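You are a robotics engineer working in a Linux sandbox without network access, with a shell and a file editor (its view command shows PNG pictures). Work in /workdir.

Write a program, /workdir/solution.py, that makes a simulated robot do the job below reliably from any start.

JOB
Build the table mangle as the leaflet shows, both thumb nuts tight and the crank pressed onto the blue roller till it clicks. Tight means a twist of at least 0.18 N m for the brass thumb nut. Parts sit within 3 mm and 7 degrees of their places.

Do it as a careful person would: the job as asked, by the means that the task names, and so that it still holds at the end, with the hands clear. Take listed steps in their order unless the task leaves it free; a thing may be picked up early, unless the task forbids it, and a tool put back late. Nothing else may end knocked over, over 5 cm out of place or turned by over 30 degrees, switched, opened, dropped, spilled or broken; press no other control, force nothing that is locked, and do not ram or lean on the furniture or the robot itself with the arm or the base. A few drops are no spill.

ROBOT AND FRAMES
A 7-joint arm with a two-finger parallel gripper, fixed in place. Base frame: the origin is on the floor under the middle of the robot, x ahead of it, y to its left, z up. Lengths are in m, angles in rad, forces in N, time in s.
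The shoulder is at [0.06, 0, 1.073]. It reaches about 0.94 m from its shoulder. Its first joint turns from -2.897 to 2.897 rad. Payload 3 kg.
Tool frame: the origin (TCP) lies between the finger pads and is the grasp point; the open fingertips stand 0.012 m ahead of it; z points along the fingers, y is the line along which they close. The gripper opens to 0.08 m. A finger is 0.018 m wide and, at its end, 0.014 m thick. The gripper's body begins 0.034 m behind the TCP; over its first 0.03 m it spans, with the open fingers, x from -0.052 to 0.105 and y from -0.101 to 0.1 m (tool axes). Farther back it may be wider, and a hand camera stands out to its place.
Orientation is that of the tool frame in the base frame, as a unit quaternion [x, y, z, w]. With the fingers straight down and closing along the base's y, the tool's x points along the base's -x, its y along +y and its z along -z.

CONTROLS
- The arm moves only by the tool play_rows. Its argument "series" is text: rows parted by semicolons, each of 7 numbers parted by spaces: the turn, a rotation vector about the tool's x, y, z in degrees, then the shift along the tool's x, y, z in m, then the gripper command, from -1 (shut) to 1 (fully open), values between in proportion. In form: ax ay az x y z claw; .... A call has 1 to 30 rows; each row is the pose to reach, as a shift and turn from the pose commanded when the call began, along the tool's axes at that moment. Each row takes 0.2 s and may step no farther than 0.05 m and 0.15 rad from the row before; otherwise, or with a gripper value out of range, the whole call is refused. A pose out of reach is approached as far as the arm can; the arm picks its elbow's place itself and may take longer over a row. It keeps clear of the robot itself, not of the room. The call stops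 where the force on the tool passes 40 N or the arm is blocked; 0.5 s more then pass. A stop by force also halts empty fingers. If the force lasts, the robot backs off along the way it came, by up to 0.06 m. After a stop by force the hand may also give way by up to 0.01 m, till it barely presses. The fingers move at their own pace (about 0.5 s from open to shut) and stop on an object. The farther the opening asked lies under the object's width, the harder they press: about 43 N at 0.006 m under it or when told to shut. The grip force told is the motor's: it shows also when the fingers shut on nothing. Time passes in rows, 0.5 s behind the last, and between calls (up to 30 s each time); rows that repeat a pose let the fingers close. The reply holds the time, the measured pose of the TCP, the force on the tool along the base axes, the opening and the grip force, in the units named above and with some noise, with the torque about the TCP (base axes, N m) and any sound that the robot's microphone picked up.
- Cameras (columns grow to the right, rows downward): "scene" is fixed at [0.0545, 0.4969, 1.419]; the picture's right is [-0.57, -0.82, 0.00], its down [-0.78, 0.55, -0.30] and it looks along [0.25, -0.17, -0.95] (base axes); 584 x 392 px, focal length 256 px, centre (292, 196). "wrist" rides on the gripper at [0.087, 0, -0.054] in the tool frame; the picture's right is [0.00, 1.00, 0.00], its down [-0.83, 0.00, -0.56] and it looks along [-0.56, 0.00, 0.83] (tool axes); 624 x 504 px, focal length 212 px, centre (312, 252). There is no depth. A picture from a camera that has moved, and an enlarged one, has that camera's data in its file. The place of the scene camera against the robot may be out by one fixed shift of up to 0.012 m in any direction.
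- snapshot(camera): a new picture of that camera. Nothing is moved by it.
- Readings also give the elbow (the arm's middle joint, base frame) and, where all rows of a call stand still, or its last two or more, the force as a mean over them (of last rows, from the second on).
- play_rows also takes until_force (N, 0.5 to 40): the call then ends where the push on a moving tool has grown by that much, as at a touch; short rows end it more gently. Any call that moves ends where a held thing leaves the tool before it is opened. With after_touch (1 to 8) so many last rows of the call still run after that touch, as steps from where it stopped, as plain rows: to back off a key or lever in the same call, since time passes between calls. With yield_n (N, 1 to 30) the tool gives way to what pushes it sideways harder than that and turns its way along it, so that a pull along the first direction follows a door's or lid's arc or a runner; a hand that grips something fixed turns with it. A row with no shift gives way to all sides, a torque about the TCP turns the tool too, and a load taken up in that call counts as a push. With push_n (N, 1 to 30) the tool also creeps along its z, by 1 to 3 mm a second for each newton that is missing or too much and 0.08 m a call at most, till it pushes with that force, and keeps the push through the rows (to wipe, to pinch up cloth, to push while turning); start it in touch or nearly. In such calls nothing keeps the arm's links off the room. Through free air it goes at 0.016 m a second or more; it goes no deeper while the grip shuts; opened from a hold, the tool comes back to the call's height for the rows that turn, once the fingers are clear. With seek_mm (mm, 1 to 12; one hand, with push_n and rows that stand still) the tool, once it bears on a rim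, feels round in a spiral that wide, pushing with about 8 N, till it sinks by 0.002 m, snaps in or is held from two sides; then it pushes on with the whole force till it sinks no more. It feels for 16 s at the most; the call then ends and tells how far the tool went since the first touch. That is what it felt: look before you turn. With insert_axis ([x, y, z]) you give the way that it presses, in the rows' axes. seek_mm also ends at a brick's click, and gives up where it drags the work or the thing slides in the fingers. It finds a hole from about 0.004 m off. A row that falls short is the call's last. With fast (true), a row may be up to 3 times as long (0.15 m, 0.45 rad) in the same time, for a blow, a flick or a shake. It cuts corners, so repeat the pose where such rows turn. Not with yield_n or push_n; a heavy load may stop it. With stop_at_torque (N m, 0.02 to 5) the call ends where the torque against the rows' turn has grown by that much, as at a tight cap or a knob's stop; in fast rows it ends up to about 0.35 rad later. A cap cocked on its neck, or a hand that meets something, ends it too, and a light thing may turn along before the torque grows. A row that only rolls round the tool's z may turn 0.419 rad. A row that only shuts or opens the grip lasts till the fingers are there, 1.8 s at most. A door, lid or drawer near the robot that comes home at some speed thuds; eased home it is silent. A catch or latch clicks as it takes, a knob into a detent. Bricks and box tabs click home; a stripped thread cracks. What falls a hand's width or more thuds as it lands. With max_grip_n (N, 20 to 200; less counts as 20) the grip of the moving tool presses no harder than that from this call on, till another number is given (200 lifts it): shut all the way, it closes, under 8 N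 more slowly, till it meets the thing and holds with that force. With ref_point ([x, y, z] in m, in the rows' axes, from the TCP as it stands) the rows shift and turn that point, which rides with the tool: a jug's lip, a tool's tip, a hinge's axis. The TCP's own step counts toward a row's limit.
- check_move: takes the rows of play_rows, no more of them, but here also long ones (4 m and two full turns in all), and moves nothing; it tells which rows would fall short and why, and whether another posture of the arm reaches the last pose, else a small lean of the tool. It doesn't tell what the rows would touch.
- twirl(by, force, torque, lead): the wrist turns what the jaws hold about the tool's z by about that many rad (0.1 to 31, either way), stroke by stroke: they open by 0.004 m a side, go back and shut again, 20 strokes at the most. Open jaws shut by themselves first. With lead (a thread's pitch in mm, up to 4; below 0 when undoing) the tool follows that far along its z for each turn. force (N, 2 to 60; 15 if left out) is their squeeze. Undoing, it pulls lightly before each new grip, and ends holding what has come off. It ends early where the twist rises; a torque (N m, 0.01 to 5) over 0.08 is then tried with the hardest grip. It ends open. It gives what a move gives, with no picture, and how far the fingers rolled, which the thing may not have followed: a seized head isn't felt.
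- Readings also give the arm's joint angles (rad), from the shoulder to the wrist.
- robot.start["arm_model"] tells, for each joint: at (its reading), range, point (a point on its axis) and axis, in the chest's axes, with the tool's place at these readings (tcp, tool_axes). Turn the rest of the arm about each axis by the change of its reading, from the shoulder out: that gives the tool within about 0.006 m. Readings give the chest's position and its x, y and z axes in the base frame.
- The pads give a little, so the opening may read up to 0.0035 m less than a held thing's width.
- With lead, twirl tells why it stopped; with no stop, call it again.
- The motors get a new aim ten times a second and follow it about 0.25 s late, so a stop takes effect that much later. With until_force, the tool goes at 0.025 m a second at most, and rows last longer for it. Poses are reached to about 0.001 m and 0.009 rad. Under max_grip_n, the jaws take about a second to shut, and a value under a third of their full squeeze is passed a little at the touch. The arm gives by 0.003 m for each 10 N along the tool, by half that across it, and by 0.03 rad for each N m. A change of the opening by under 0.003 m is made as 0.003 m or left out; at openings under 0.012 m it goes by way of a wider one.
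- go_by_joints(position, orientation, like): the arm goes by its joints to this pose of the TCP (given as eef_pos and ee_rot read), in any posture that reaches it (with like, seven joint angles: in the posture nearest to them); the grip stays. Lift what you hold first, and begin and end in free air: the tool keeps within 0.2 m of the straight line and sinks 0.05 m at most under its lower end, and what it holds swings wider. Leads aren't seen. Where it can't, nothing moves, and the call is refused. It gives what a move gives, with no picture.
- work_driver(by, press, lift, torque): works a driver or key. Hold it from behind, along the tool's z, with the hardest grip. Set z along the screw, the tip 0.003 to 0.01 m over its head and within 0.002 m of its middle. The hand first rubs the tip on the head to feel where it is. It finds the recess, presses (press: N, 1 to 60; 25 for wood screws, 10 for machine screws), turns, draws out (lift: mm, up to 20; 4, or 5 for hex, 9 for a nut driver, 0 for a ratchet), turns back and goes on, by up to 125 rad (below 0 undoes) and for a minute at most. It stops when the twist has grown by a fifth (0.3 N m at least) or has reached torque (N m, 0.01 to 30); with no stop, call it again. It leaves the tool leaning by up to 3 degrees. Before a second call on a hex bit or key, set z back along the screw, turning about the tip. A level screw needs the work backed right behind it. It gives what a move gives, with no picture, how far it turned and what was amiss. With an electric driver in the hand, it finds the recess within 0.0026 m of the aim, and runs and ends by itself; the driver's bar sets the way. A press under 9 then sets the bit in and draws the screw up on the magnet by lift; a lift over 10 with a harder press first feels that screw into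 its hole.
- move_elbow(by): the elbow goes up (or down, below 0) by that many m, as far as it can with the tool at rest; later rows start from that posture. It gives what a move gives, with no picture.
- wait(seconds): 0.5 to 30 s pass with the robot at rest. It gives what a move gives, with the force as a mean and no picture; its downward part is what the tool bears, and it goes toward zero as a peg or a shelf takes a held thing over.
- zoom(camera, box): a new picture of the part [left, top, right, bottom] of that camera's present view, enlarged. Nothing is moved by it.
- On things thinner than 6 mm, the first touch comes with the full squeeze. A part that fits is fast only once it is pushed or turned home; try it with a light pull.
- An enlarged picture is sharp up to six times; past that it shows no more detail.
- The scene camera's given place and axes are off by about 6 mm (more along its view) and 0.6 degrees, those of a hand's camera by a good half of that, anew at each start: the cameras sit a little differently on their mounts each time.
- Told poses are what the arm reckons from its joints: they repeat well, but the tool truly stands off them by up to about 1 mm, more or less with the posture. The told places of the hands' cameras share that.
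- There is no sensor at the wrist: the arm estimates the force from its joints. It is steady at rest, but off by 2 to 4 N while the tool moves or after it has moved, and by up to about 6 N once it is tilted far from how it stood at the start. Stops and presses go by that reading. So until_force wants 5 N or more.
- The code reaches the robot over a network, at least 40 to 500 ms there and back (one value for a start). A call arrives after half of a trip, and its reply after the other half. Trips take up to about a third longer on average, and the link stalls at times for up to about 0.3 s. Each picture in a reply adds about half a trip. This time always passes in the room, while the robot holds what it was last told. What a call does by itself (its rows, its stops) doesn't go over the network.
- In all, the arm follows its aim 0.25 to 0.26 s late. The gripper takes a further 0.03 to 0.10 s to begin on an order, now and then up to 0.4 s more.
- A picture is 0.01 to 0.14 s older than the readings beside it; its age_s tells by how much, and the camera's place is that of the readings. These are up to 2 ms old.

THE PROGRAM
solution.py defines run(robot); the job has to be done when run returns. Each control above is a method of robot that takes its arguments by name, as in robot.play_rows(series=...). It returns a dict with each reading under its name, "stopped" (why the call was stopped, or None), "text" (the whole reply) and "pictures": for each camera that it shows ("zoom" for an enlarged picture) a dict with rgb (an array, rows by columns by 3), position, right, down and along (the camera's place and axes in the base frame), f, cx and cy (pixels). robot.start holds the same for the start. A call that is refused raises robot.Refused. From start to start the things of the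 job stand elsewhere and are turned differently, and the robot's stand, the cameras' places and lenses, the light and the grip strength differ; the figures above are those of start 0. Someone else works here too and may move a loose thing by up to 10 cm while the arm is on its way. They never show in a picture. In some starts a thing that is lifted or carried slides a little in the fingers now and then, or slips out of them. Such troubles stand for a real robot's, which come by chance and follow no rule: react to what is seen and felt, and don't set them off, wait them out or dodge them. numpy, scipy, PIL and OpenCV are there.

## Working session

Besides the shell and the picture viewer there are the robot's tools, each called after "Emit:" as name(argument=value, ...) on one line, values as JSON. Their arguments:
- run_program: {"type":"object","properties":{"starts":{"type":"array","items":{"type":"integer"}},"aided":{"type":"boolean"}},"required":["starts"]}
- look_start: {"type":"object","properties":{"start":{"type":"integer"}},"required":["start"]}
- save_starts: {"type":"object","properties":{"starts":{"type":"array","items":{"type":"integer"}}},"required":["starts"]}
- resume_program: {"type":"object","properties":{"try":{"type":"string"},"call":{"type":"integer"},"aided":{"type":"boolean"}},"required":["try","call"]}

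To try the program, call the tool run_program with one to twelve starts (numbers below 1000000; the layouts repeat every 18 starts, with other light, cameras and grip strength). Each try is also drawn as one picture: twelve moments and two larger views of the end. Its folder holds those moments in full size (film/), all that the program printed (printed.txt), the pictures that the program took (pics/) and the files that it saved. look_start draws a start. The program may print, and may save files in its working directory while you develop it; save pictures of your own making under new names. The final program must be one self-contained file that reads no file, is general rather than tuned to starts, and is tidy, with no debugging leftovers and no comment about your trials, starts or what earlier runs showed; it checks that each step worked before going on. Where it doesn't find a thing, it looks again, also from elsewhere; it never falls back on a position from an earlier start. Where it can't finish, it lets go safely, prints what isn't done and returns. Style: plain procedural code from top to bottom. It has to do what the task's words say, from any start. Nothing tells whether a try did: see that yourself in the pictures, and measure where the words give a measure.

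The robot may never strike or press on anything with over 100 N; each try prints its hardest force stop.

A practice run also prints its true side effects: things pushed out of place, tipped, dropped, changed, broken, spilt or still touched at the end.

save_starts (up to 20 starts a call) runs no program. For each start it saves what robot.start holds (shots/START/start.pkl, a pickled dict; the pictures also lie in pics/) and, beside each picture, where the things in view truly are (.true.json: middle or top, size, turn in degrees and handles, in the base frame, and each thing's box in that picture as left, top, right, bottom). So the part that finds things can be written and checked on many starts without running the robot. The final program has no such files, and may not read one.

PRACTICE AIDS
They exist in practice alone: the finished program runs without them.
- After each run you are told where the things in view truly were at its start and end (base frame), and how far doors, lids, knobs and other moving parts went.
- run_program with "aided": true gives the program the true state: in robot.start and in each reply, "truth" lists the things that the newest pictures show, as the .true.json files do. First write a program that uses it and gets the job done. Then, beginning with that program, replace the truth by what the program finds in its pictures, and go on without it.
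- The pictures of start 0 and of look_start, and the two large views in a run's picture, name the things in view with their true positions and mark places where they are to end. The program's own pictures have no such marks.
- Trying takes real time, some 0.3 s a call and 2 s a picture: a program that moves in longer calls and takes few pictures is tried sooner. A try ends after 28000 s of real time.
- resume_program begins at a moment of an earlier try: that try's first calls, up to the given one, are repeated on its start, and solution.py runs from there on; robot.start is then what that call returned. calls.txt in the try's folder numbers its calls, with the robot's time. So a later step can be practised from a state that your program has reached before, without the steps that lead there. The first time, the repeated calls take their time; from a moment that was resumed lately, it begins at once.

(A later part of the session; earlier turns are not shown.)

```bash
cd /workdir && wc -l src/*.py && cat src/00_head.py src/10_geom.py src/15_parts.py
```

```text
    26 src/00_head.py
   169 src/10_geom.py
   108 src/15_parts.py
    79 src/20_kin.py
   113 src/30_move.py
   169 src/40_see.py
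    69 src/45_frame.py
   214 src/50_find.py
   189 src/55_room.py
   130 src/60_look.py
   150 src/65_survey.py
   328 src/70_grip.py
   348 src/80_build.py
  2092 total
"""Builds the table mangle step by step, as its leaflet shows."""

from functools import cache
from itertools import chain, product
from types import SimpleNamespace

import cv2
import numpy as np
from scipy.cluster.vq import kmeans2
from scipy.ndimage import median_filter
from scipy.optimize import least_squares
from scipy.spatial import ConvexHull
from scipy.spatial.transform import Rotation

state = SimpleNamespace()


class Trouble(Exception):
    """A step did not go as it should."""


class Part:
    """A part of the mangle and its pose."""

    def __init__(self, name, T):
        self.name, self.T = name, T

# ---------------------------------------------------------------- poses

X, Y, Z = np.eye(3)
MM = 0.001


def unit(v):
    return v / (np.linalg.norm(v, axis=-1, keepdims=True) + 1e-12)


def pose(p=(0, 0, 0), R=np.eye(3)):
    T = np.eye(4)
    T[:3, :3], T[:3, 3] = R, p
    return T


def shift(x=0, y=0, z=0):
    """A translation given in millimetres."""
    return pose(np.array([x, y, z]) * MM)


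def turn(axis, degrees):
    return pose(R=Rotation.from_rotvec(unit(np.asarray(axis, float)) * np.radians(degrees)).as_matrix())


def inv(T):
    return pose(-T[:3, :3].T @ T[:3, 3], T[:3, :3].T)


def apply(T, points):
    return np.asarray(points) @ T[:3, :3].T + T[:3, 3]


def rotvec(R):
    return Rotation.from_matrix(R[:3, :3]).as_rotvec()


def nudge(T, d):
    """T shifted by d[:3] and turned about its own origin by d[3:], both along the base axes."""
    return pose(T[:3, 3] + d[:3], Rotation.from_rotvec(d[3:]).as_matrix() @ T[:3, :3])


def gap(A, B):
    """The nudge that takes B to A."""
    return np.r_[A[:3, 3] - B[:3, 3], rotvec(A[:3, :3] @ B[:3, :3].T)]


def distance(A, B):
    """How far two poses lie apart, in millimetres and degrees."""
    d = gap(A, B)
    return np.linalg.norm(d[:3]) / MM, np.degrees(np.linalg.norm(d[3:]))


def raised(T, mm):
    return shift(z=mm) @ T


def heading(v):
    return np.degrees(np.arctan2(v[1], v[0]))


def tilt_of(v):
    """Degrees between a direction and straight up."""
    return np.degrees(np.arccos(np.clip(unit(v)[2], -1, 1)))


# ---------------------------------------------------------------- shapes: unions of convex solids, given in millimetres

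def box(xs, ys, zs):
    return np.array([(x, y, z) for x in xs for y in ys for z in zs], float)


def prism(axis, span, outline):
    """An outline in the two other coordinates, drawn out along an axis."""
    return np.array([np.insert(np.array(p, float), axis, s) for s in span for p in outline])


def lathe(axis, centre, profile, sides=36, phase=0.0):
    """A profile of (place along the axis, radius) turned about an axis through centre."""
    a = phase + np.arange(sides) * 2 * np.pi / sides
    ring = np.c_[np.cos(a), np.sin(a)]
    return np.vstack([np.insert(centre + r * ring, axis, s, axis=1) for s, r in profile])


def both(solid, mirror):
    return [solid, solid * mirror]


def hull_of(points):
    """The planes of a convex solid, and its edges with the normals on their two sides."""
    hull = ConvexHull(points)
    eq = hull.equations
    planes = eq[np.unique(np.round(eq / [1, 1, 1, MM], 3) + 0.0, axis=0, return_index=True)[1]]
    edges = []
    for i, corners in enumerate(hull.simplices):
        for k, j in enumerate(hull.neighbors[i]):
            if j > i and eq[i, :3] @ eq[j, :3] < 0.9999:
                edges.append((*points[np.delete(corners, k)], eq[i, :3], eq[j, :3]))
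    return planes, edges


def depth_in(shape, points):
    """Per point, how deep it lies in the shape; below zero it lies outside."""
    planes = shape["planes"]
    return -np.maximum.reduceat(points @ planes[:, :3].T + planes[:, 3], shape["first"], axis=1).min(1)


def make_shape(solids, step, holes=()):
    """Solids and hole rims (centre, normal, radius) as planes, and as points sampled along the edges."""
    solids = [s * MM for s in solids]
    hulls = [hull_of(s) for s in solids]
    shape = {"solids": solids, "corners": np.vstack(solids), "planes": np.vstack([h[0] for h in hulls]),
             "first": np.cumsum([0] + [len(h[0]) for h in hulls[:-1]])}
    rows, owed = [], 0.5
    for a, b, n1, n2 in [e for h in hulls for e in h[1]]:
        owed += np.linalg.norm(b - a) / (step * MM)
        count = int(owed)
        owed -= count
        rows += [np.r_[a + (b - a) * (k + 0.5) / count, unit(b - a), n1, n2] for k in range(count)]
    p, along, n1, n2 = np.array(rows).reshape(-1, 4, 3).transpose(1, 0, 2)
    cos = (n1 * n2).sum(1, keepdims=True)
    out1, out2 = unit(n1 - cos * n2), unit(n2 - cos * n1)
    beyond1, beyond2, outside = (depth_in(shape, p + 0.3 * MM * d) > 0
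                                 for d in (out1 - 0.1 * n2, out2 - 0.1 * n1, unit(n1 + n2)))
    real = (~beyond1 & ~beyond2 & ~outside) | (outside & (beyond1 ^ beyond2))
    rows = np.array(rows)[real]
    sharp = (cos[:, 0] < 0.85)[real]
    for centre, normal, radius in holes:
        u = unit(np.cross(normal, [0.3, 0.5, 0.8]))
        a = np.linspace(0, 2 * np.pi, max(12, int(2 * np.pi * radius / step)), endpoint=False)[:, None]
        spoke = np.cos(a) * u + np.sin(a) * np.cross(normal, u)
        face = np.tile(normal, (len(a), 2))
        rows = np.vstack([rows, np.hstack([(centre + radius * spoke) * MM, np.cross(normal, spoke), face])])
        sharp = np.r_[sharp, np.ones(len(a), bool)]
    span = np.array([shape["corners"].min(0), shape["corners"].max(0)])
    shape.update(p=rows[:, :3], along=rows[:, 3:6], n1=rows[:, 6:9], n2=rows[:, 9:], sharp=sharp, span=span,
                 box=box(*span.T), skin=np.vstack([rows[::max(1, int(3 / step)), :3], shape["corners"]]))
    return shape


def trimmed(shape, keep):
    """The shape with only those edge points for which keep(x, y, z, direction) holds."""
    kept = keep(*shape["p"].T / MM, np.abs(shape["along"]).argmax(1))
    return {**shape, **{key: shape[key][kept] for key in ("p", "along", "n1", "n2", "sharp")}}


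def hidden_by(shape, points, eye, grow=-0.05 * MM):
    """Per point, whether the shape stands between it and the eye (all in the shape's frame)."""
    planes = shape["planes"]
    start = points @ planes[:, :3].T + (planes[:, 3] - grow)
    rate = (planes[:, :3] @ eye + planes[:, 3] - grow) - start
    t = -start / np.where(np.abs(rate) < 1e-12, 1e-12, rate)
    enter = np.maximum.reduceat(np.where(rate < 0, t, 0), shape["first"], axis=1)
    leave = np.minimum.reduceat(np.where(rate >= 0, t, 1), shape["first"], axis=1)
    return (np.maximum(enter, 0) < np.minimum(leave, 1)).any(1)


def seen_edges(shape, T, eye, screens=()):
    """Which edge points show from the eye; screens are other (shape, pose) that may stand in the way."""
    local = apply(inv(T), eye)
    ray = local - shape["p"]
    front1, front2 = (ray * shape["n1"]).sum(1) > 0, (ray * shape["n2"]).sum(1) > 0
    index = np.flatnonzero(np.where(shape["sharp"], front1 | front2, front1 ^ front2))
    index = index[~hidden_by(shape, shape["p"][index], local)]
    for other, place in screens:
        back = inv(place)
        index = index[~hidden_by(other, apply(back @ T, shape["p"][index]), apply(back, eye), 0.3 * MM)]
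    return index

# ---------------------------------------------------------------- the mangle's parts and the hand, in millimetres
# The frame's x runs along the rollers toward the crank, its y away from the feed shelf, its z up from the work board.

FLIP_X, FLIP_Y, HALF_TURN = np.array([-1, 1, 1]), np.array([1, -1, 1]), np.array([-1, -1, 1])
ENDS = -1, 1
UPRIGHT_X = 100
STUD_Y = 20
STUD_TOP = 158
POST_TOP = 134
BASE_SPAN = np.array([(-118, 118), (-68, 50)])
BASE_HEIGHT = 12


def frame_solids():
    base = np.vstack([box(*BASE_SPAN, (0, 10.5)), box(*BASE_SPAN + [1.5, -1.5], (BASE_HEIGHT,))])
    post = prism(0, (94.1, 105.9), [(7.45, 30), (27.9, 30), (27.9, 110), (12.1, 110), (7.45, 104.5)])
    half = [box((94.1, 105.9), (-27.9, 27.9), (12, 30)), *both(post, FLIP_Y),
            *both(box((94.1, 105.9), (12.1, 27.9), (110, POST_TOP)), FLIP_Y),
            lathe(2, (UPRIGHT_X, -STUD_Y), [(POST_TOP, 2.95), (STUD_TOP - 1, 2.95), (STUD_TOP, 2)], 20),
            box((-60, 60), (29.3, 33), (12, 16.2))]
    pins = both(lathe(2, (65, -52), [(12, 3.95), (28.5, 3.95), (29.5, 3)], 20), FLIP_X)
    return [base] + half + [s * HALF_TURN for s in half] + pins


def holder_solids():
    """The pegs and chocks on the work board."""
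    pegs = [lathe(2, at, [(0, r), (16, r)], 8, np.pi / 8) for *at, r in (
        (-230, -62.5, 4.8), (-170, -62.5, 4.8), (-325, -222.5, 4.3), (-195, -222.5, 4.3), (270, -182.5, 5.4))]
    chocks = [box((x - 2.6, x + 2.6), (-144.5, -120.5), (0, 4)) for x in (-361.3, -338.7, -301.3, -278.7)]
    cradles = [box((x - 5, x + 5), (y - 22, y + 22), (0, 8)) for x in (255, 375) for y in (-62, 13)]
    return pegs + chocks + cradles + [box((324, 334), (-195, -170), (0, 16))]


def bearing_solids():
    flange = prism(1, (-13.9, 13.9), [(6.9, 14), (11.5, 14), (11.5, 0), (8.3, 0), (6.9, 1.5)])
    return both(flange, FLIP_X) + [box((-6.9, 6.9), (-6.95, 6.95), (0, 14))]


def roller_solids(right_end):
    return [lathe(0, (0, 0), [(-85.4, 17), (-83.4, 19), (83.4, 19), (85.4, 17)]),
            lathe(0, (0, 0), [(-116, 6.2), (-115.3, 6.9), (right_end - 0.7, 6.9), (right_end, 6.2)], 24)]


def gutter_shape():
    """The gutter's walls mirror the board, so only the edges of its floor and the outline of its rim count."""
    shape = make_shape([box((-92, 92), (-27.9, 27.9), (0, 3.5)), *both(box((-92, 92), (24.2, 27.9), (3.5, 14.5)), FLIP_Y),
                        *both(box((88.6, 92), (-24.2, 24.2), (3.5, 14.5)), FLIP_X)], 3)
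    shape["sharp"] = shape["p"][:, 2] < 8 * MM
    return trimmed(shape, lambda x, y, z, axis: (z > 1) & (axis < 2))


def hand_solids(opening):
    y = opening / 2
    tip = [(s * (4.1 + 4.7 * np.cos(a)), 7.3 + 4.7 * np.sin(a)) for s in (1, -1) for a in np.radians(range(0, 91, 18))]
    outline = [(-8.8, -5.7), (8.8, -5.7)] + tip
    knee = prism(0, (-10.5, 10.5), [(y + 8, -5.7), (y + 15, -5.7), (y + 26, -22), (y + 26, -34), (y + 11, -34)])
    pads = both(prism(1, (y, y + 9.4), outline), FLIP_Y)
    return pads, both(prism(1, (y, y + 14.3), outline), FLIP_Y) + both(knee, FLIP_Y)


FRAME = make_shape(frame_solids(), 3)
ROUGH_FRAME = make_shape(frame_solids(), 14)
HOLDERS = make_shape(holder_solids(), 3)
BOARD_SPAN = np.array([(-410, 470), (-282.5, 57.5)])
BOARD_HEIGHT = 9
BOARD = make_shape([box(*BOARD_SPAN, (-BOARD_HEIGHT, 0))], 8)
TABLE = make_shape([box((-900, 900), (-330, 600), (-60, -BOARD_HEIGHT))], 20)
WALLS = [make_shape([box(xs, (-1200, 600), (-60, 900))], 300) for xs in ((-660, -560), (580, 680))]
BASKETS = make_shape([box((350, 620), (125, 400), (-9, 90)), box((-580, -340), (165, 460), (-9, 50))], 20)
LEAFLET = make_shape([prism(0, (-210, 210), [(0, 0), (140, 265), (143, 263), (4, 0)])], 8)
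LEAFLET_STAND = make_shape([prism(0, (-214, 214), [(-4, 0), (138, 269), (194, 269), (194, 0)])], 20)
PALM = make_shape([
    np.vstack([box((-19.5, 19.5), (-96, 96), (-34,)), box((-21, 21), (-103, 103), (-42, -110)),
               box((-32, 32), (-15, 15), (-95, -110))]),
    box((-52, -31), (-17, 17), (-85, -48)),
    prism(1, (-14, 14), [(100, -50), (117, -72), (95, -88), (77, -66)]),
    prism(1, (-5, 5), [(85, -70), (90, -82), (30, -108), (25, -96)]),
    lathe(2, (0, 0), [(-108, 46), (-260, 46)], 10),
    box((-66, 0), (-95, 0), (-145, -110)), box((-10, 10), (40, 110), (-132, -90))], 5)
BODY = make_shape([PALM["solids"][0] / MM], 20)
CAMERA = pose([0.0864, 0, -0.0537], Rotation.from_matrix(
    [[0, -0.8268, -0.5624], [1, 0, 0], [0, -0.5624, 0.8268]]).as_matrix())

SHAPES = {
    "gutter": gutter_shape(),
    "brass bearing": make_shape(bearing_solids() + both(prism(0, (-6.7, 6.7), [(2, 14), (6.9, 14), (6.9, 15.8)]),
                                                        FLIP_Y), 1.2),
    "plain roller": make_shape(roller_solids(116), 2.5),
    "blue roller": make_shape(roller_solids(124.4) + [lathe(0, (0, 0), [(124.4, 5.4), (138.4, 5.4), (139.4, 4.4)], 24)],
                              2.5),
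    "black bearing": trimmed(make_shape(bearing_solids() + [lathe(2, (0, 0), [(14, 4.5), (22.8, 4.5), (24, 3.3)], 24)],
                                        1.2), lambda x, y, z, axis: (z > 0.1) | (np.abs(x) > 6.9)),
    "spring": make_shape([lathe(2, (0, 0), [(0, 7.6), (1.2, 8.5), (22.8, 8.5), (24, 7.6)], 24)], 1.2,
                         [((0, 0, 24), Z, 6.2), ((0, 0, 0), -Z, 6.2)]),
    "top bar": make_shape([box((-112, 112), (-29, 29), (0, 7.8)),
                           prism(1, (-6.7, 6.7), [(-56.8, 7.8), (56.8, 7.8), (40, 25.9), (-40, 25.9)])], 2.5,
                          [((s * UPRIGHT_X, -s * STUD_Y, z), n, 3.7) for s in (1, -1) for z, n in ((7.8, Z), (0, -Z))]),
    "thumb nut": make_shape([lathe(2, (0, 0), [(5, 13), (16, 13)], 12), lathe(2, (0, 0), [(0, 8), (5, 8)], 24)], 1.2,
                            [((0, 0, 16), Z, 3.25), ((0, 0, 0), -Z, 3.25)]),
    "feed shelf": make_shape([box((-84.9, 84.9), (-21.9, 21.9), (49.8, 55.9)),
                              *both(lathe(2, (65, 0), [(0, 8), (49.8, 8)], 24), FLIP_X)], 2.5),
    "crank": make_shape([lathe(0, (0, 0), [(0, 11), (16, 11)], 24),
                         prism(0, (16, 21.8), [(-10.5, -10.6), (-10.5, 10.6), (67, -7.9), (67, 7.9)]),
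                         lathe(0, (58, 0), [(21.8, 6), (32, 9.1), (58, 9.5), (64, 6)], 24)], 1.5,
                        [((0, 0, 0), -X, 5.7)]),
}
TOP_COIL = make_shape([lathe(2, (0, 0), [(20, 7), (21, 8.5)])], 0.7)
```

```bash
cd /workdir && cat src/20_kin.py src/30_move.py src/40_see.py
```

```text
# ---------------------------------------------------------------- the arm's kinematics

def arm_chain(q):
    """Tool poses, joint axes and points on them in the base frame, for rows of joint angles."""
    q = np.atleast_2d(q)
    arm = state.arm
    R, p = np.tile(np.eye(3), (len(q), 1, 1)), np.tile(arm["chest"], (len(q), 1))
    axes, points = [], []
    for j in range(7):
        axes.append(R @ arm["axis"][j])
        points.append(R @ arm["point"][j] + p)
        K = np.cross(np.eye(3), unit(arm["axis"][j]))
        a = (q[:, j] - arm["at"][j])[:, None, None]
        R = R @ (np.eye(3) + np.sin(a) * K + (1 - np.cos(a)) * (K @ K))
        p = points[-1] - R @ arm["point"][j]
    T = np.tile(np.eye(4), (len(q), 1, 1))
    T[:, :3, :3], T[:, :3, 3] = R @ arm["tool_axes"].T, R @ arm["tcp"] + p
    return T, np.stack(axes, 1), np.stack(points, 1)


def solve_joints(goals, seeds, rounds=25, elbow=0.0):
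    """Joint angles near the seeds for tool poses; also how far (rad) they stay from the joints' limits, which is
    below zero for a pose out of reach. The third joint moves as freely as elbow says."""
    goals = np.reshape(goals, (-1, 4, 4))
    q = np.array(np.broadcast_to(seeds, (len(goals), 7)), float)
    freedom = np.array([1, 1, elbow, 1, 1, 1, 1])[:, None]
    for _ in range(rounds):
        T, axes, points = arm_chain(q)
        spin = Rotation.from_matrix(goals[:, :3, :3] @ T[:, :3, :3].transpose(0, 2, 1)).as_rotvec()
        miss = np.c_[goals[:, :3, 3] - T[:, :3, 3], 0.3 * spin]
        J = np.concatenate([np.cross(axes, T[:, None, :3, 3] - points), 0.3 * axes], 2) * freedom
        step = np.linalg.solve(J @ J.transpose(0, 2, 1) + 2e-4 * np.eye(7), J @ miss[..., None])[..., 0]
        q += step * np.minimum(1, 0.5 / (np.abs(step).max(1, keepdims=True) + 1e-9))
        q[:, 3] = np.maximum(q[:, 3], 0.5)
    return q, np.where(np.linalg.norm(miss, axis=1) < 2 * MM, 1, -1)


def joint_margin(q):
    low, high = state.arm["range"].T
    return np.minimum(np.minimum(q - low, high - q).min(-1), q[..., 3] - 0.55)


def elbow_up(goals, wrist_roll=0):
    """Joint angles with the elbow up for tool poses, and their margins to the limits."""
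    goals = np.reshape(goals, (-1, 4, 4))
    wrist = goals[:, :3, 3] - 0.2 * goals[:, :3, 2] - state.shoulder
    seeds = np.tile([0, 0.4, 0, 2.0, wrist_roll, 0.75, 0], (len(goals), 1))
    seeds[:, 0] = np.arctan2(wrist[:, 1], wrist[:, 0])
    seeds[:, 6] = seeds[:, 0] - np.arctan2(-goals[:, 0, 1], goals[:, 1, 1]) - wrist_roll
    q, reached = solve_joints(goals, seeds)
    middle = state.arm["range"][6].mean()
    q[:, 6] = (q[:, 6] - middle + np.pi) % (2 * np.pi) + middle - np.pi
    return q, np.minimum(reached, joint_margin(q))


def reach_margins(goals):
    """The margins for tool poses; where the tool leans far, the wrist may be rolled over to either side."""
    goals = np.reshape(goals, (-1, 4, 4))
    q, margins = elbow_up(goals)
    for roll in (-2, 2) if (goals[:, 2, 2] > -0.6).any() else ():
        margins = np.maximum(margins, elbow_up(goals, roll)[1])
    return q, margins


def track(path, q, enough=-np.inf):
    """Follows tool poses with the least motion of the joints, while the margin is enough; gives the last angles
    and the least margin."""
    least = 1
    for goal in path:
        (q,), (reached,) = solve_joints(goal, q, 4, 1)
        least = min(least, reached, joint_margin(q))
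        if least <= enough:
            break
    return q, least


def follows(path, q, margin):
    return track(path, q, margin)[1] > margin

# ---------------------------------------------------------------- moving

FULL_OPENING = 80


def note(reply):
    """Keeps the readings of a reply."""
    state.reply = reply
    state.tool = pose(reply["eef_pos"], Rotation.from_quat(reply["ee_rot"]).as_matrix())
    state.joints = np.array(reply["joint angles"])
    state.width = reply["grip_width"] / MM
    state.force = np.array(reply["ft_force"])
    state.heard += reply["text"].partition("heard:")[2].partition("\n")[0]
    return reply


def line(A, B, step, degrees=7.5):
    """Poses from A (left out) to B, at most step millimetres and so many degrees apart."""
    mm, angle = distance(A, B)
    count = int(np.ceil(max(mm / step, angle / degrees) - 1e-3))
    return [nudge(A, gap(B, A) * k / count) for k in range(1, count + 1)]


def series(path):
    claw = np.clip(2 * state.opening / FULL_OPENING - 1, -1, 1)
    rows = [inv(state.aim) @ T for T in path]
    return ";".join(" ".join("%.5f" % v for v in (*np.degrees(rotvec(T)), *T[:3, 3], claw)) for T in rows)


def check_hold(reply):
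    if state.held and (state.width < min(3, state.held.width / 4) or "left the tool" in reply["text"]):
        state.slipped, state.held = Part(state.held.name, state.tool @ state.held.T), None
        raise Trouble("the %s has slipped out of the fingers" % state.slipped.name)


def play(path, **options):
    """Runs the tool through the poses and tells whether it got to the end."""
    for first in range(0, len(path), 22):
        part = path[first:first + 22]
        reply = note(state.robot.play_rows(series=series(part), **options))
        short = "out of reach" in reply["text"]
        state.aim = state.tool if reply["stopped"] or short or "push_n" in options else part[-1]
        check_hold(reply)
        if reply["stopped"] or short:
            return False
    return True


def move(*goals, step=45):
    """Goes through free air in straight lines."""
    path = []
    for goal in goals:
        path += line(path[-1] if path else state.aim, goal, step)
    follow(path)


def follow(path):
    if not play(path + path[-1:]):
        raise Trouble("a move was cut short: %s" % (state.reply["stopped"] or "out of reach"))
    mm, degrees = distance(state.tool, state.aim)
    if mm > 2 or degrees > 0.8:
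        state.aim = state.tool


def set_opening(mm, **options):
    state.opening = mm
    play([state.aim], **options)


def at_height(T, z):
    return pose([T[0, 3], T[1, 3], z], T[:3, :3])


def crossings(start, goal):
    """The two straight ways between two poses, turning about the vertical one way and the other; the shorter first."""
    spin = (heading(goal[:, 1]) - heading(start[:, 1]) + 180) % 360 - 180
    for spin in spin, spin - np.copysign(360, spin):
        unspun = goal @ pose(R=goal[:3, :3].T) @ turn(Z, -spin) @ pose(R=goal[:3, :3])
        mm, degrees = distance(start, unspun)
        count = int(np.ceil(max(mm / 45, np.hypot(spin, degrees) / 7.8, 1)))
        steps = [(nudge(start, gap(unspun, start) * t), t * spin) for t in np.arange(1, count + 1) / count]
        yield [nudge(T, np.r_[0, 0, 0, 0, 0, np.radians(angle)]) for T, angle in steps]


def creep(goal, way, force, stride):
    """Goes slowly along a way to a pose till the push grows by so much, making up for the arm's own errors
    after each stride. Gives the millimetres that were left."""
    total = (goal - state.aim)[:3, 3] @ way / MM
    stops = [total, *np.linspace(total - min(5, total), 0, 1 + int(np.ceil((total - 5) / stride)))]
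    if stride > total:
        stops = [total, 0]
    bias = np.zeros(3)
    for first, last in zip(stops, stops[1:]):
        start, end = (pose(-way * back * MM) @ goal for back in (first, last))
        if not play(line(pose(bias) @ start, pose(bias) @ end, 4), until_force=force):
            state.aim = pose(bias + way * ((state.tool - start)[:3, 3] @ way)) @ start
            break
        miss = (end - state.tool)[:3, 3]
        bias = np.clip(bias + 0.6 * (miss - way * (miss @ way)), -2 * MM, 2 * MM)
    left = (goal - state.tool)[:3, 3] @ way / MM
    log('feel %.1f left %.1f F' % (total, left), state.force.round(1), state.reply['stopped'] and state.reply['stopped'][:40], g6(inv(state.frame) @ state.tool, inv(state.frame) @ goal))  # dev
    return left


def feel(goal, way, force, stride=12):
    """Creeps to a pose. The force reading wavers, so a stop on the way counts only where it comes again."""
    left = np.inf
    for _ in range(3):
        before, left = left, creep(goal, way, force, stride)
        if left < 2 or before - left < 1.5:
            break
    return left

# ---------------------------------------------------------------- pictures, and fitting shapes to their edges

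WRIST_SIZE = np.array([624, 504])


@cache
def hand_shapes(opening):
    pads, fingers = hand_solids(opening)
    return make_shape(pads, 0.8), make_shape(fingers, 2.5)


def as_view(picture):
    """A picture with its camera's pose; for the hand's camera that is set right by the measured mount."""
    axes = Rotation.from_matrix(np.c_[picture["right"], picture["down"], picture["along"]]).as_matrix()
    told = pose(picture["position"], axes)
    tool = told @ inv(CAMERA)
    pads, fingers = hand_shapes(round(state.width, 1))
    return SimpleNamespace(rgb=picture["rgb"], soft=cv2.GaussianBlur(picture["rgb"].astype(np.float32), (0, 0), 0.8),
                           told=told, camera=told @ state.mount, tool=tool, f=picture["f"], pads=pads,
                           centre=np.array([picture["cx"], picture["cy"]]), screens=[(fingers, tool), (BODY, tool)])


def project(view, points):
    Q = apply(inv(view.camera), points)
    return Q[..., :2] / np.maximum(Q[..., 2:], 0.01) * view.f + view.centre


def rays_to_height(view, pixels, z):
    """Where the pixels' rays meet the level z."""
    flat = (np.asarray(pixels) - view.centre) / view.f
    ray = np.concatenate([flat, np.ones_like(flat[..., :1])], -1) @ view.camera[:3, :3].T
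    return view.camera[:3, 3] + ray * (z - view.camera[2, 3]) / np.minimum(ray[..., 2:], -0.02)


def sample(image, pixels):
    at = (pixels - 0.5).astype(np.float32)
    return cv2.remap(image, at[..., 0], at[..., 1], cv2.INTER_LINEAR, borderMode=cv2.BORDER_REPLICATE)


def inside(view, pixels, border=4):
    return ((pixels > border) & (pixels < np.array(view.rgb.shape[1::-1]) - border)).all(-1)


def photo(points, margin=8):
    """A picture of the hand's camera, enlarged so that it just holds the points and a margin in millimetres."""
    Q = apply(inv(state.tool @ CAMERA @ state.mount), np.reshape(points, (-1, 3)))
    scale = state.focal / np.maximum(Q[:, 2:], 0.03)
    pixels = Q[:, :2] * scale + WRIST_SIZE / 2
    low = np.clip((pixels - margin * MM * scale).min(0), 0, WRIST_SIZE)
    high = np.clip((pixels + margin * MM * scale).max(0), 0, WRIST_SIZE)
    half = WRIST_SIZE / 2 * np.clip(((high - low) / WRIST_SIZE).max(), 1 / 6, 0.95)
    middle = np.clip((low + high) / 2, half, WRIST_SIZE - half)
    reply = state.robot.zoom(camera="wrist", box=[int(round(v)) for v in (*(middle - half), *(middle + half))])
    return as_view(reply["pictures"]["zoom"])


def edge_points(shape, T, view, screens):
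    """The shape's edge points that show: in the camera's frame, in pixels, and their normals in the picture."""
    index = seen_edges(shape, T, view.camera[:3, 3], screens)
    to_camera = inv(view.camera) @ T
    Q = apply(to_camera, shape["p"][index])
    flat = Q[:, :2] / np.maximum(Q[:, 2:], 0.01)
    along = shape["along"][index] @ to_camera[:3, :3].T
    normal = unit(along[:, :2] - flat * along[:, 2:])[:, ::-1] * [-1, 1]
    pixels = flat * view.f + view.centre
    keep = inside(view, pixels) & (Q[:, 2] > 0.02)
    return Q[keep], pixels[keep], normal[keep]


def nearest_edges(view, pixels, normal, reach):
    """How many pixels along its normal each point lies from a picture edge, and that edge's contrast."""
    steps = np.arange(-reach - 2, reach + 3)
    across = pixels[:, None] + steps[None, :, None] * normal[:, None]
    sideways = normal[:, None, ::-1] * [-1, 1]
    profile = sum(sample(view.soft, across + k * sideways) for k in (-2, 0, 2)) / 3
    slope = np.linalg.norm(profile[:, 2:] - profile[:, :-2], axis=2) / 2
    before, here, after = slope[:, :-2], slope[:, 1:-1], slope[:, 2:]
    contrast = ((here >= before) & (here > after)) * here / (profile[:, 2:-2].mean(2) + 25)
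    best = (np.minimum(contrast, 0.15) * np.exp(-0.5 * (steps[2:-2] / (0.6 * reach)) ** 2)).argmax(1)
    pick = np.arange(len(best)), best
    between = 0.5 * (before - after)[pick] / np.minimum((before - 2 * here + after)[pick], -1e-6)
    return steps[2:-2][best] + np.clip(between, -0.5, 0.5), contrast[pick]


def trust(mm, degrees, axes=np.eye(3)):
    """The weight of a belief about a pose that holds to so many millimetres and degrees along the axes."""
    spread = np.r_[np.broadcast_to(mm, 3) * MM, np.radians(np.broadcast_to(degrees, 3))]
    both_axes = np.kron(np.eye(2), axes[:3, :3])
    return both_axes @ np.diag(spread ** -2.0) @ both_axes.T


def fit(shape, T, views, belief, reaches=(3, 2, 1.5, 1, 0.7, 0.5), screens=(), anchor=None):
    """Draws a shape onto the edges in the views, searching so many millimetres round it in turn.
    Gives the pose, the share of the shape's edge points that lie on a picture edge, and the pose's weight."""
    anchor = T if anchor is None else anchor
    for reach_mm in reaches:
        H, b, hits = np.zeros((6, 6)), np.zeros(6), [np.zeros(5)]
        for view in views:
            Q, pixels, normal = edge_points(shape, T, view, [*view.screens, *screens])
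            if len(Q) < 5:
                continue
            per_mm = view.f * MM / np.median(Q[:, 2])
            reach = max(3, int(reach_mm * per_mm))
            offset, contrast = nearest_edges(view, pixels, normal, reach)
            rate = np.c_[normal, -(normal * Q[:, :2]).sum(1) / Q[:, 2]] * (view.f / Q[:, 2:]) @ view.camera[:3, :3].T
            J = np.c_[rate, np.cross(apply(view.camera, Q) - T[:3, 3], rate)]
            weight = np.clip((contrast - 0.01) / 0.04, 0, 1) / (1 + (offset / (0.4 * reach)) ** 2) / 4
            H += J.T @ (J * weight[:, None])
            b += J.T @ (weight * offset)
            hits.append(np.clip((contrast - 0.015) / 0.03, 0, 1) * (np.abs(offset) < max(1.3, 0.4 * per_mm)))
        T = nudge(T, np.linalg.solve(H + belief, b + belief @ gap(anchor, T)))
    return T, np.concatenate(hits).mean(), H


def best_fit(shape, guesses, views, belief, reaches, screens=()):
    return max((fit(shape, T, views, belief, reaches, screens) for T in guesses), key=lambda result: result[1])


def silhouette(view, shape, T):
    mask = np.zeros(view.rgb.shape[:2], np.uint8)
    for solid in shape["solids"]:
        pixels = np.clip(project(view, apply(T, solid)) - 0.5, -4000, 4000)
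        cv2.fillConvexPoly(mask, cv2.convexHull(np.int32(pixels * 8)), 1, shift=3)
    return mask


def edge_maps(view, shrink):
    """For eight directions of an edge's normal, how surely one lies at each pixel of the shrunk picture."""
    small = cv2.resize(view.rgb.astype(np.float32), None, fx=1 / shrink, fy=1 / shrink, interpolation=cv2.INTER_AREA)
    small = cv2.GaussianBlur(small, (0, 0), 0.8)
    down, right = np.gradient(small, axis=(0, 1))
    a = np.arange(8)[:, None, None, None] * np.pi / 8
    slope = np.linalg.norm(np.cos(a) * right + np.sin(a) * down, axis=3)
    return np.clip((slope / (small.mean(2) + 25) - 0.02) / 0.08, 0, 1) * (slope / (slope.max(0) + 1e-6)) ** 6


def search(shape, guesses, view, cell, window, keep, tint=None):
    """Slides each guess over the picture, in steps of cell and by up to window millimetres; gives the best few as
    (score, pose). With a tint, the pixels of the right colour, the shape's first solid has to lie on those."""
    middle, body = shape["corners"].mean(0), shape["solids"][0]
    core = 0.3 * body.mean(0) + 0.7 * body[::1 + len(body) // 12]
    if not guesses:
        return []
    per_mm = view.f * MM / np.median([apply(inv(view.camera) @ T, middle)[2] for T in guesses[::7]])
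    shrink = max(1, cell * per_mm)
    reach = int(window * per_mm / shrink) + 1
    maps = edge_maps(view, shrink)
    tint = np.ones_like(maps[0]) if tint is None else cv2.resize(np.float32(tint), maps.shape[:0:-1])
    maps = np.pad([*maps, tint], ((0, 0), (reach + 1,) * 2, (reach + 1,) * 2)).astype(np.float32)
    slides = np.mgrid[-reach:reach + 1, -reach:reach + 1].reshape(2, -1).T

    def slid(layers, pixels):
        column, row = (pixels / shrink).astype(int).T + reach + 1
        at = np.ravel_multi_index((layers, row, column), maps.shape, mode="clip")
        return maps.take(at[:, None] + slides @ [1, maps.shape[2]], mode="clip").mean(0)

    found = []
    for T in guesses:
        _, pixels, normal = edge_points(shape, T, view, ())
        if len(pixels) < 20:
            continue
        some = np.linspace(0, len(pixels) - 1, min(len(pixels), 90)).astype(int)
        direction = np.round(np.arctan2(normal[some, 1], normal[some, 0]) * 8 / np.pi).astype(int) % 8
        scores = slid(direction, pixels[some]) * (0.2 + 0.8 * slid(8, project(view, apply(T, core))))
        centre = apply(T, middle)
        moved = rays_to_height(view, project(view, centre) + slides[scores.argmax()] * shrink, centre[2])
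        found.append((scores.max(), pose(moved - centre) @ T))
    return sorted(found, key=lambda item: -item[0])[:keep]
```

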